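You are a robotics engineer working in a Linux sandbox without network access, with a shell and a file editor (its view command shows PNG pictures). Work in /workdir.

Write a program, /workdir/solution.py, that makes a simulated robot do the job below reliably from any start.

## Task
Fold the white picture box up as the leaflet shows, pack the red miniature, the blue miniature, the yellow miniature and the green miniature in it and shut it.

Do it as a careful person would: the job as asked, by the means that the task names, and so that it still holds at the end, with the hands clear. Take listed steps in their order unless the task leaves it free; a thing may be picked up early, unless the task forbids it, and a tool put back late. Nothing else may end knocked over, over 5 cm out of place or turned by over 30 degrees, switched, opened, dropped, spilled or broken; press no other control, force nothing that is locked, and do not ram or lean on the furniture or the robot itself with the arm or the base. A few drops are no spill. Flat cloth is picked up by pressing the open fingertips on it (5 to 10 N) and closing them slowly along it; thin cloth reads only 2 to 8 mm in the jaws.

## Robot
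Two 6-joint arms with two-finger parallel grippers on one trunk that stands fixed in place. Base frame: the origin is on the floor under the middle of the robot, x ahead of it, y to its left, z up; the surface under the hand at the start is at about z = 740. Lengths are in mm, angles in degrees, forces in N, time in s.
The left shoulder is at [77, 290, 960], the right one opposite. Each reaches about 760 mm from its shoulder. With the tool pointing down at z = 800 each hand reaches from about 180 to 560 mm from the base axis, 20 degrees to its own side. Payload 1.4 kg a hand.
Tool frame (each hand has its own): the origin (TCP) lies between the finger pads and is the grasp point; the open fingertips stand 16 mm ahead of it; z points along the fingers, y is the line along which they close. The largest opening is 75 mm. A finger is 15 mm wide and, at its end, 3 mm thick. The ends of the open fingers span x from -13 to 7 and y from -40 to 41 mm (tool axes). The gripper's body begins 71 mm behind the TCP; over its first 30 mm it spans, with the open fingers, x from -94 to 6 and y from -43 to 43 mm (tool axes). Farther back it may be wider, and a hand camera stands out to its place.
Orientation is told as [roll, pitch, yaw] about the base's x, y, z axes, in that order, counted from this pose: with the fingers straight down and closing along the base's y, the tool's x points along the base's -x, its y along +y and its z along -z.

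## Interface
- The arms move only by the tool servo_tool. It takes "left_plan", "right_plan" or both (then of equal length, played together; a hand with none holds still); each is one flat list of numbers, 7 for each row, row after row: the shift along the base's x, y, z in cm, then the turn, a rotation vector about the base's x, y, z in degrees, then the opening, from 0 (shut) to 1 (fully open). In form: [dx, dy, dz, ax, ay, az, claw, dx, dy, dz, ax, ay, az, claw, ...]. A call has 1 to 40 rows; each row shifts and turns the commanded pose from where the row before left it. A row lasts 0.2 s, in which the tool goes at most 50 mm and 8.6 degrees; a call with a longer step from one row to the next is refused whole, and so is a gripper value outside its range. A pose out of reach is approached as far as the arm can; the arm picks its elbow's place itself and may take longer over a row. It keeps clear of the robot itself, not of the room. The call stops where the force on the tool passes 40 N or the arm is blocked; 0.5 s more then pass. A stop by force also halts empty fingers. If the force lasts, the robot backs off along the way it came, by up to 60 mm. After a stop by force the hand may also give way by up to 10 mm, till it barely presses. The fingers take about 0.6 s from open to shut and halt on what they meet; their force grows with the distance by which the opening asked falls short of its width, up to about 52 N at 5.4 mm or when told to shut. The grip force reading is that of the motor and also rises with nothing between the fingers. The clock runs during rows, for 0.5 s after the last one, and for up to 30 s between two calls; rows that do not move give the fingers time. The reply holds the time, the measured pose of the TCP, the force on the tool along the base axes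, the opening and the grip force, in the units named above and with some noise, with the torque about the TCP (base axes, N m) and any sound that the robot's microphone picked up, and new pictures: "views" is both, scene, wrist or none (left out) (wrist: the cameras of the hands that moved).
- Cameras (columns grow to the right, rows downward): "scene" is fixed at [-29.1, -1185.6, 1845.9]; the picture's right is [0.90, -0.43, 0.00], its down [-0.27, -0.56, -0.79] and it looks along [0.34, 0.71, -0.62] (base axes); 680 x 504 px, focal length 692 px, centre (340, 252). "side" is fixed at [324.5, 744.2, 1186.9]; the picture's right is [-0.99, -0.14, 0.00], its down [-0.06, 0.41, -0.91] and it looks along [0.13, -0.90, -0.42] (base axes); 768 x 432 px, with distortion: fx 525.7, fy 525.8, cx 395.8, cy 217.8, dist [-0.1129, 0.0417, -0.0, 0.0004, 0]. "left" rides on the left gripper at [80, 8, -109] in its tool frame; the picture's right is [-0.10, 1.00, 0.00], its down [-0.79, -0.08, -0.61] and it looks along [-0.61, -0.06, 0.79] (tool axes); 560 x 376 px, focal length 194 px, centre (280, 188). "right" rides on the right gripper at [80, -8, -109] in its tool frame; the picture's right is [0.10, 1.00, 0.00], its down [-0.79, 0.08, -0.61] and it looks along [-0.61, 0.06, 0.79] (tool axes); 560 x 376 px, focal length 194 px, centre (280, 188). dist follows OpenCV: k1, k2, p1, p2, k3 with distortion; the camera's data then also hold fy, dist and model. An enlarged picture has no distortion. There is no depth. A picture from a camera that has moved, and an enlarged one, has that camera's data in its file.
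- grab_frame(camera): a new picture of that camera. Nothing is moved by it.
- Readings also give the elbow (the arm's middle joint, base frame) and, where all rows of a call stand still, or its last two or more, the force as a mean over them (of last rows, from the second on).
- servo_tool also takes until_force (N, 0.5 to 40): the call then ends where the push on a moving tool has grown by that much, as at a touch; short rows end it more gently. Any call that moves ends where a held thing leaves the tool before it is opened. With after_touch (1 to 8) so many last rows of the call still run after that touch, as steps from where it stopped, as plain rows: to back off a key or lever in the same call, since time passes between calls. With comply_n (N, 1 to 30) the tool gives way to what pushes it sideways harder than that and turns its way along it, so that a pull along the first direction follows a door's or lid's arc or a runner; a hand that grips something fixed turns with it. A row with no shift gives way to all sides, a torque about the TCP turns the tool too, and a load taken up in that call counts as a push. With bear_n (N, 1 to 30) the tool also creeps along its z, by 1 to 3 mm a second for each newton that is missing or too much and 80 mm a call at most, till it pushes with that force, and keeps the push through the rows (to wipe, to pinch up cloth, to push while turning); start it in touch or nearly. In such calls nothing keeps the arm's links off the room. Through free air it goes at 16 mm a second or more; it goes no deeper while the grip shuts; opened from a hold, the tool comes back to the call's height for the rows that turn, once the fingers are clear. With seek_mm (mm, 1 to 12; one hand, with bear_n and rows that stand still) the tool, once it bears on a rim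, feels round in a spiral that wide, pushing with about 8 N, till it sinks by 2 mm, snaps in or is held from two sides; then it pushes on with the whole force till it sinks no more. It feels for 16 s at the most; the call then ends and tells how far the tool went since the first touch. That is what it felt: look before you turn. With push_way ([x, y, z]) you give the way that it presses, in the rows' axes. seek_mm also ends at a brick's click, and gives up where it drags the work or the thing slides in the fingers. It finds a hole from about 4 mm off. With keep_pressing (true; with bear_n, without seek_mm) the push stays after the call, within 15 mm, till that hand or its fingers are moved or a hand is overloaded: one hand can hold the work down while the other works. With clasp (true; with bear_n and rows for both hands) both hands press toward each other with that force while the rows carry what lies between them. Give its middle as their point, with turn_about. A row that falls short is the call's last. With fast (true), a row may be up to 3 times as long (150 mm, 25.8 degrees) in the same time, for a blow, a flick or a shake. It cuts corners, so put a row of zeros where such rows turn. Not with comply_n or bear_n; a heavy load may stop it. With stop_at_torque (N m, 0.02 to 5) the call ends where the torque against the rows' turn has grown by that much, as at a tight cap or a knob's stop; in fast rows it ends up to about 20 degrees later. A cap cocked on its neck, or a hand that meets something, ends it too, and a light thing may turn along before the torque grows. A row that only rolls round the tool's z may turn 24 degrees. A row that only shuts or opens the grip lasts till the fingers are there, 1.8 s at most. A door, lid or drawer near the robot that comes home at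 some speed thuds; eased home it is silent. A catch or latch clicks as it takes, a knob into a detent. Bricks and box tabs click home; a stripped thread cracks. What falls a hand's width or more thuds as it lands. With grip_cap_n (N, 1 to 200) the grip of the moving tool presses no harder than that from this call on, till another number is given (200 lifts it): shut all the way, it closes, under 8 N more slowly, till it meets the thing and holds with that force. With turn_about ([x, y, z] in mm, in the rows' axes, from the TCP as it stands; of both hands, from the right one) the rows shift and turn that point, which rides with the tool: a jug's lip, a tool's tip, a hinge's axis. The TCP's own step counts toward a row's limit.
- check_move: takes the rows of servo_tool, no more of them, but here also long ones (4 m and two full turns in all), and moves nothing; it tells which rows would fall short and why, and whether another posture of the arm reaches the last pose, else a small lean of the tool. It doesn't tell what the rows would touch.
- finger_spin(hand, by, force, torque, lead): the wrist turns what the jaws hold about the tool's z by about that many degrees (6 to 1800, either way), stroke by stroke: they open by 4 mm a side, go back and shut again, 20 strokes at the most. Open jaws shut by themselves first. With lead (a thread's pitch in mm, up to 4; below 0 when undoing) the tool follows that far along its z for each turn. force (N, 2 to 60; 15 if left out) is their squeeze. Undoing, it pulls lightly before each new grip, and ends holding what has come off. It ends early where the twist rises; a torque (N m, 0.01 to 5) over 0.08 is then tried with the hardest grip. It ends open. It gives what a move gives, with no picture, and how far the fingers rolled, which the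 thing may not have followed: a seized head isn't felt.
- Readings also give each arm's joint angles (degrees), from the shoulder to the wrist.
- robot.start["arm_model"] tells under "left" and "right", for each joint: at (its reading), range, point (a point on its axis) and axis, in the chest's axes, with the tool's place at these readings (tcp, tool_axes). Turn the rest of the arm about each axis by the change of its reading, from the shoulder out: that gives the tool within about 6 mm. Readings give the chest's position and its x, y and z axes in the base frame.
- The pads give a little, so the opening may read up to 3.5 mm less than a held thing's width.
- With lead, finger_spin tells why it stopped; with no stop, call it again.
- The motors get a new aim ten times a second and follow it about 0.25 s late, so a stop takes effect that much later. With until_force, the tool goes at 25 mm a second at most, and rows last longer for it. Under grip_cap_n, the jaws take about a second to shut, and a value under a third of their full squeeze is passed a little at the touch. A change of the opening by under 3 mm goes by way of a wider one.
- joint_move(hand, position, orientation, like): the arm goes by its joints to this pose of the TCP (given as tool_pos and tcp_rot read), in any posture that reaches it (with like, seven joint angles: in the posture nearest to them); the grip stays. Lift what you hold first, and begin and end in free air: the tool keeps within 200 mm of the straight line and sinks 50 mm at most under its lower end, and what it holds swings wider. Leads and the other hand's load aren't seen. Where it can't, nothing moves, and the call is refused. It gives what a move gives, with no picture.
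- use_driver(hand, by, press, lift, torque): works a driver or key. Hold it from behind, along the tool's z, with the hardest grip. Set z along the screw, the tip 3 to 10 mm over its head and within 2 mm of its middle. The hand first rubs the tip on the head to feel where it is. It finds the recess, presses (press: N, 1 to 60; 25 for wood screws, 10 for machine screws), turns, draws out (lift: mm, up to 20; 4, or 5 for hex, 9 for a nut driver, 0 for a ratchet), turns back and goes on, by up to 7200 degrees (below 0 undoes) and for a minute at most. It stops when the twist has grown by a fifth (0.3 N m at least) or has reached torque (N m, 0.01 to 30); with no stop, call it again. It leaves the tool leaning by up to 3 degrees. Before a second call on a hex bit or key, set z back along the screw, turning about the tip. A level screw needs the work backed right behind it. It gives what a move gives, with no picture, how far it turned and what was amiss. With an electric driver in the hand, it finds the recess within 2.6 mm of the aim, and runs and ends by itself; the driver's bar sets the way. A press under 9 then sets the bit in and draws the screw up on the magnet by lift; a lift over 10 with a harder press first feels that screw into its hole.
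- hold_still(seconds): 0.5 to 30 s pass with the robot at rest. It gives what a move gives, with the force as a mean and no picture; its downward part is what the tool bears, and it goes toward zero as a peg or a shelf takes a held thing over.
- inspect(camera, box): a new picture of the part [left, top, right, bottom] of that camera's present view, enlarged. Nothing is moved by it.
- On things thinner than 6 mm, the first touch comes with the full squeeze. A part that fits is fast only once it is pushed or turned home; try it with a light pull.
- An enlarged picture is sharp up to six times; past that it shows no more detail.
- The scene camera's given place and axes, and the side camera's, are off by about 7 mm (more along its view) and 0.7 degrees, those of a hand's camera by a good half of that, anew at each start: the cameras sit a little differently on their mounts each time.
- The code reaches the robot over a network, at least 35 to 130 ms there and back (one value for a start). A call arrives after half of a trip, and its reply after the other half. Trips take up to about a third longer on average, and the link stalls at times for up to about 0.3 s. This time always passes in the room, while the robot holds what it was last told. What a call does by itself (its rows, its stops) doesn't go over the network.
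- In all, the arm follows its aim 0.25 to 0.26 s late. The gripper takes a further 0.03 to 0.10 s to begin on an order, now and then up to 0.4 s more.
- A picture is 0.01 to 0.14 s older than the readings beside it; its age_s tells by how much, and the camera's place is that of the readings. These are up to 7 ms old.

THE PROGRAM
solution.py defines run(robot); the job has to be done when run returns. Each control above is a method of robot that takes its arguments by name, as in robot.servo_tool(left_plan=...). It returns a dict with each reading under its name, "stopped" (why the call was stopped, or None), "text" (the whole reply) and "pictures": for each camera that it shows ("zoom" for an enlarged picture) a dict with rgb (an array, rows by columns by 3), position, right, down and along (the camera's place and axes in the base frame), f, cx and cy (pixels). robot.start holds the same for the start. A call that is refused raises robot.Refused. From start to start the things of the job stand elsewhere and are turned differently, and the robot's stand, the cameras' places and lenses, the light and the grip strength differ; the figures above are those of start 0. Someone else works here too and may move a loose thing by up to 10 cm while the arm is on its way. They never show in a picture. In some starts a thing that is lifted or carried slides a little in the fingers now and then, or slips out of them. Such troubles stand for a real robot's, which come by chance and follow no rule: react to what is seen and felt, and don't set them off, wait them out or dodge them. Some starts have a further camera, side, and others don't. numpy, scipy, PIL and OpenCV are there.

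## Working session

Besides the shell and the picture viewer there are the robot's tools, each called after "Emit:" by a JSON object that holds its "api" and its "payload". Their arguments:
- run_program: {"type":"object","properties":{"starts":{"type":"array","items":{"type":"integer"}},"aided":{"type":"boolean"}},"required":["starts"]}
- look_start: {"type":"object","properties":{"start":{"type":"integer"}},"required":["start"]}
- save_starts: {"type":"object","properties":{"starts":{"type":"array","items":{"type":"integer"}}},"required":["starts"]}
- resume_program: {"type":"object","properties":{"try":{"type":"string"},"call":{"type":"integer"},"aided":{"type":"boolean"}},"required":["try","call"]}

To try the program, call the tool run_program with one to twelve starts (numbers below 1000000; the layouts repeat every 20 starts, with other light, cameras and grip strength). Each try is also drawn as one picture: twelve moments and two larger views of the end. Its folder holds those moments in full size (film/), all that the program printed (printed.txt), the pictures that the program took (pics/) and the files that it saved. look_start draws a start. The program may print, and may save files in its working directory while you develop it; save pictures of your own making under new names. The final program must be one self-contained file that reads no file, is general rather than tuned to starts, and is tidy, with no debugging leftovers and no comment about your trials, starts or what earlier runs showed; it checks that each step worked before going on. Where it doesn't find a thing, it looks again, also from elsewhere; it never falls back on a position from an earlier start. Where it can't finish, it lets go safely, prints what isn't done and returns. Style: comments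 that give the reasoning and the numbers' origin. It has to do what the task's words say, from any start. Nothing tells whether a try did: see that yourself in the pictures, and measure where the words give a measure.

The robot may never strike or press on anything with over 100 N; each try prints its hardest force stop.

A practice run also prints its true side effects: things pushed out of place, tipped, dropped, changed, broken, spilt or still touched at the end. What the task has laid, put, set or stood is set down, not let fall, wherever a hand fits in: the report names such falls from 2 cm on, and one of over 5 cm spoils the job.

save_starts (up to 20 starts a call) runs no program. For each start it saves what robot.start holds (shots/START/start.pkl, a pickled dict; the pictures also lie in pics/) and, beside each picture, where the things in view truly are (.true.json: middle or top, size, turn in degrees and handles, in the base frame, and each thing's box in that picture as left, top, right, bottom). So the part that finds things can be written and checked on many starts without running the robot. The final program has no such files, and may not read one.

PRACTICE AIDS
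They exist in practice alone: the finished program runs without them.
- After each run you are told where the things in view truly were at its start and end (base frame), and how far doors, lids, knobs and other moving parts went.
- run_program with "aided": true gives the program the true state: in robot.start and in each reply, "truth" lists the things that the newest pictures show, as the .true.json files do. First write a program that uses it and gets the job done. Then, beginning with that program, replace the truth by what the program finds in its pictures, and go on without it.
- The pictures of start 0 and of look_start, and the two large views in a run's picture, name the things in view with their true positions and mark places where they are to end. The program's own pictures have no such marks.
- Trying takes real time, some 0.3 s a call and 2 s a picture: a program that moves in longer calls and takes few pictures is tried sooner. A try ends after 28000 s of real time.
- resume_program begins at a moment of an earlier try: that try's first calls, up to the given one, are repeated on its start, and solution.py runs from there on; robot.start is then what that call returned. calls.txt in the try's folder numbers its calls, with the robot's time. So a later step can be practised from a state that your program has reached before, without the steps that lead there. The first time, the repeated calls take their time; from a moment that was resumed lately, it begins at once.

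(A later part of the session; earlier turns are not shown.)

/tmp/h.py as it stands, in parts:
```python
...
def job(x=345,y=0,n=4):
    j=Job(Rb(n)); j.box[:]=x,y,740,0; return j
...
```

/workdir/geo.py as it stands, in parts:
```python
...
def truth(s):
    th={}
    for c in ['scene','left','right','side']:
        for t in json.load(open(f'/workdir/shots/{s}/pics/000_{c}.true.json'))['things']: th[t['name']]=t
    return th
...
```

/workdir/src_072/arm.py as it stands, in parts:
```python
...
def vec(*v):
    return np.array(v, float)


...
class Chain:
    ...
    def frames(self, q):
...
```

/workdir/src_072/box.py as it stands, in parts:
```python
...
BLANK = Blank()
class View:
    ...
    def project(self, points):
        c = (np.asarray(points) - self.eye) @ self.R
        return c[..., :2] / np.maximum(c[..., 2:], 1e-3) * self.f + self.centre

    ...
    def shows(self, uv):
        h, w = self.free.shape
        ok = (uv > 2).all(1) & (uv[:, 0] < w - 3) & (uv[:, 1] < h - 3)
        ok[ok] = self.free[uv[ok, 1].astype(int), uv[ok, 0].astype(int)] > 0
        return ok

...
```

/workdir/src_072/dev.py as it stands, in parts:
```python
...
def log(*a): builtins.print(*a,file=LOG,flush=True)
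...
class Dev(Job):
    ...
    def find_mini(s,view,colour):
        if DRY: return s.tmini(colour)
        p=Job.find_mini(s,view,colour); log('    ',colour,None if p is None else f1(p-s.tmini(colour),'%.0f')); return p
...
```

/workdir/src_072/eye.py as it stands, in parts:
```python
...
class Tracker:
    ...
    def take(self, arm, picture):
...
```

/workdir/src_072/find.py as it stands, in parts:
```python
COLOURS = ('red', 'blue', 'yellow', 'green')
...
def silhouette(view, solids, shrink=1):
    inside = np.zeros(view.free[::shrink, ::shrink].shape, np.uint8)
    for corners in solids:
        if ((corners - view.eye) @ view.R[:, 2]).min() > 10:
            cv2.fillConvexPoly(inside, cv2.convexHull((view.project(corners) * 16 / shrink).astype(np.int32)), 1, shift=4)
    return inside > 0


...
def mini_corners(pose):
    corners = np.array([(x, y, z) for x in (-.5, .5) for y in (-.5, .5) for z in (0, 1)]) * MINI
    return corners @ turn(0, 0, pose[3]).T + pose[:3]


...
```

View /tmp/a.png

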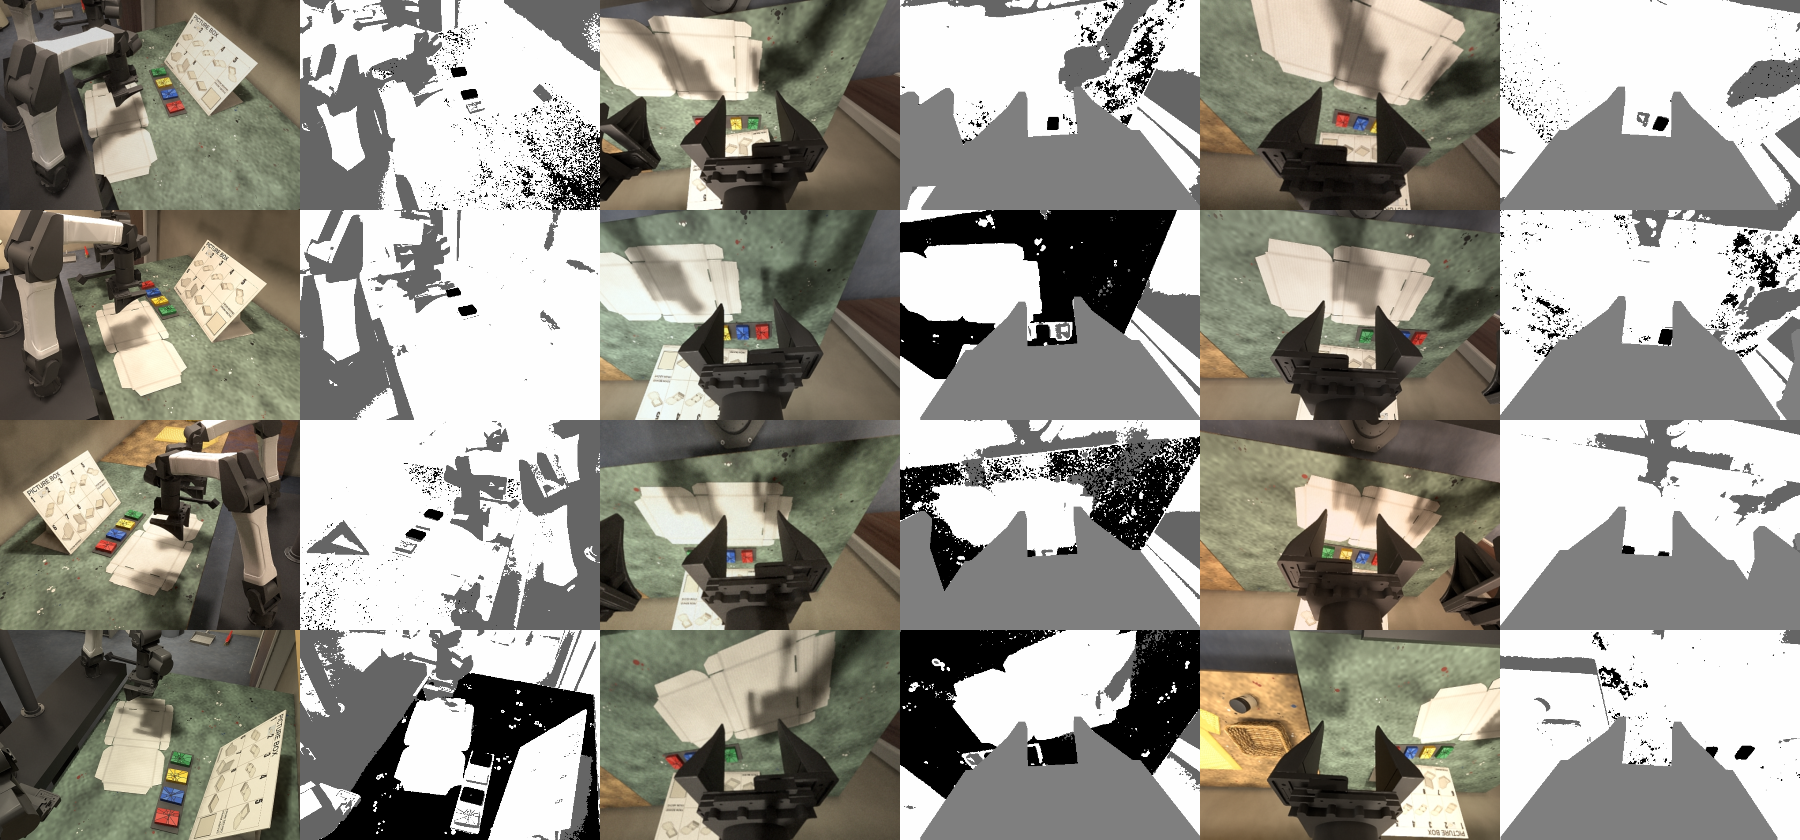

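```bash
cd /workdir && cat > /tmp/c4.py <<'E'
exec(open('/tmp/h.py').read())
sys.path.insert(0,'/workdir'); import geo
np.set_printoptions(precision=2)
D={}
for n in [*range(20),*range(120,140)]:
    j=job(n=n); st=j.robot.start; T=geo.truth(n)
    V=[View(st['pictures']['scene'])]+[j.eye.take(a,st['pictures'][a.name])[0] for a in(j.left,j.right)]
    b=[v for k,v in T.items() if k.strip()=='white picture box'][0]; tb=vec(*b['centre'][:2],740,(b['yaw']+360)%360-180)
    R,t=BLANK.frames(tb,np.zeros(15)); card=np.vstack([d@r.T+tt for d,r,tt in zip(BLANK.dots,R,t)])
    g=np.array([(x,y,740) for x in range(240,680,12) for y in range(-450,500,12)],float)
    far=np.linalg.norm(g[:,None]-card,axis=2).min(1)>40
    for k,v in enumerate(V):
        lv=np.log(cv2.blur(v.smooth,(3,3))+8); ch=np.dstack([lv[...,0]-lv[...,1],lv[...,2]-lv[...,1],v.smooth[...,1]])
        def at(P):
            uv=v.project(P); uv=uv[v.shows(uv)].astype(int); c=ch[uv[:,1],uv[:,0]]; return c[c[:,2]>50]
        tab=np.median(at(g[far]),0); allp=at(g); c=at(card)
        low=allp[allp[:,0]<np.percentile(allp[:,0],45)]; est=np.median(low,0)
        D.setdefault('table',[]).append(tab); D.setdefault('est-table',[]).append(est-tab)
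        D.setdefault('tab90',[]).append(np.percentile(at(g[far]),85,axis=0)-est)
        if len(c)>30: D.setdefault('card',[]).append(np.median(c,0)-est*(1,1,0)); D.setdefault('card15',[]).append(np.percentile(c,20,axis=0)-est*(1,1,0))
        if k:
          for col in COLOURS:
            m=[v for kk,v in T.items() if kk.startswith(col+' mini') and 'goal' not in kk][0]
            p=find_mini(v,col)
            if p is not None and np.linalg.norm(p[:2]-m['centre'][:2])<40:
                px=ch[silhouette(v,[mini_corners(p)])&(v.free>0)]; D.setdefault(col,[]).append(np.median(px,0)-est*(1,1,0))
for k,v in D.items(): print(k,len(v),*np.percentile(v,(0,5,50,95,100),axis=0).T)
E
python3 /tmp/c4.py
```

```text
table 120 [-0.16 -0.15 -0.09 -0.04  0.04] [-0.25 -0.2  -0.15 -0.07 -0.03] [ 90.54 106.57 126.94 154.37 165.7 ]
est-table 120 [-0.06 -0.01 -0.   -0.   -0.  ] [-0.05 -0.01 -0.    0.    0.  ] [-8.77 -1.84  3.63 10.98 23.52]
tab90 120 [0.01 0.01 0.04 0.14 0.15] [0.01 0.01 0.02 0.07 0.1 ] [11.21 14.55 23.09 35.74 73.33]
card 120 [0.06 0.08 0.14 0.15 0.15] [0.05 0.06 0.07 0.09 0.12] [155.3  173.03 213.4  247.58 254.1 ]
card15 120 [0.   0.05 0.13 0.14 0.15] [-0.01  0.04  0.05  0.07  0.07] [ 84.01  96.79 135.31 192.95 226.85]
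blue 37 [-0.21 -0.21 -0.19 -0.17 -0.15] [0.56 0.57 0.6  0.63 0.63] [ 54.7   77.19  96.43 122.63 123.83]
yellow 31 [0.14 0.16 0.22 0.28 0.35] [-1.01 -0.92 -0.75 -0.49 -0.48] [ 80.64 134.32 171.15 210.86 218.17]
green 38 [-0.46 -0.45 -0.43 -0.39 -0.38] [-0.3  -0.3  -0.27 -0.24 -0.23] [ 63.45  72.17 131.79 160.2  170.79]
red 42 [0.83 0.87 0.96 1.02 1.04] [-0.02  0.    0.01  0.02  0.03] [46.53 48.71 65.97 83.9  91.92]
```

```bash
cd /workdir; cut -c1-150 runs/056_start4/log.txt | head -30
```

```text
== fold_near_side #175
v000 #178 l 253/368 (338 2 741 -0) off (-3 8 2) side+=81
v001 #181 l 249/383 (358 2 741 -0) off (-2 8 2) 
v002 #186 l 215/320 (358 2 741 -0) off (-2 8 2) 
    side-=19 side+=77 o2.2/0.0 g55 e (0 -0 -1) push (-1 0 2) F (7 -2 -2)
    side-=41 side+=71 o2.2/0.0 g54 e (2 0 0) push (-1 0 1) F (8 -4 -3)
  >> 192 the right forearm leant on something, up to 30 N
  >> 193 the right forearm leant on something, up to 28 N
    side-=52 side+=68 o2.6/0.0 g55 e (19 19 -2) push (-2 0 1) F (23 0 -2)
v003 zoom side
  >> 196 the right forearm leant on something, up to 26 N
v004 #198 l 227/382 (355 2 741 -1) off (-2 8 1) back=4 side-=26 wing-=2
v005 #201 l 208/280 (352 1 741 -0) off (-5 7 2) 
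 F(-7 0 22) l35/g2 l35/g9 l34/g20  >> 206 row 3 (left hand): the held thing left the tool
     side-=35 A(2.4 4.6) B(33.9 9.9) 129/185 o31.9/30.7 g3
     side-=72 A(0.4 4.7) B(21.9 29.0) 78/90 o32.4/29.6 g13
v006 #217 l 198/316 (355 1 741 -0) off (-4 7 2) lid=-2 side-=40
v007 #220 l 184/279 (355 1 741 -0) off (-4 7 2) 
  >> 224 row 3 (left hand): the held thing left the tool
  >> 225 row 4 (left hand): the held thing left the tool
  >> 226 row 2 (left hand): the held thing left the tool
    side-=134 o2.2/0.0 g55 e (14 -1 -2) push (0 0 -10) F (-4 2 14)
  jump (10.0 -3.0 0.0)
v008 #233 l 171/260 (365 -2 741 -0) off (-4 7 2) side-=80
== fold_ears #233
v009 #238 l 117/137 (364 -0 741 -1) off (-5 9 1) lid=0
    ear+=131 o0.0/0.0 g39 e (-2 6 -3) push (0 0 0) F (-4 3 0)
v010 #242 l 158/185 (364 -3 741 -1) off (-5 6 1) ear+=72 back=2 side+=79
v011 #244 l 130/167 (366 -1 741 -0) off (-3 8 2) 
    ear-=140 o0.0/0.0 g39 e (0 1 0) push (0 0 0) F (-1 2 2)
```

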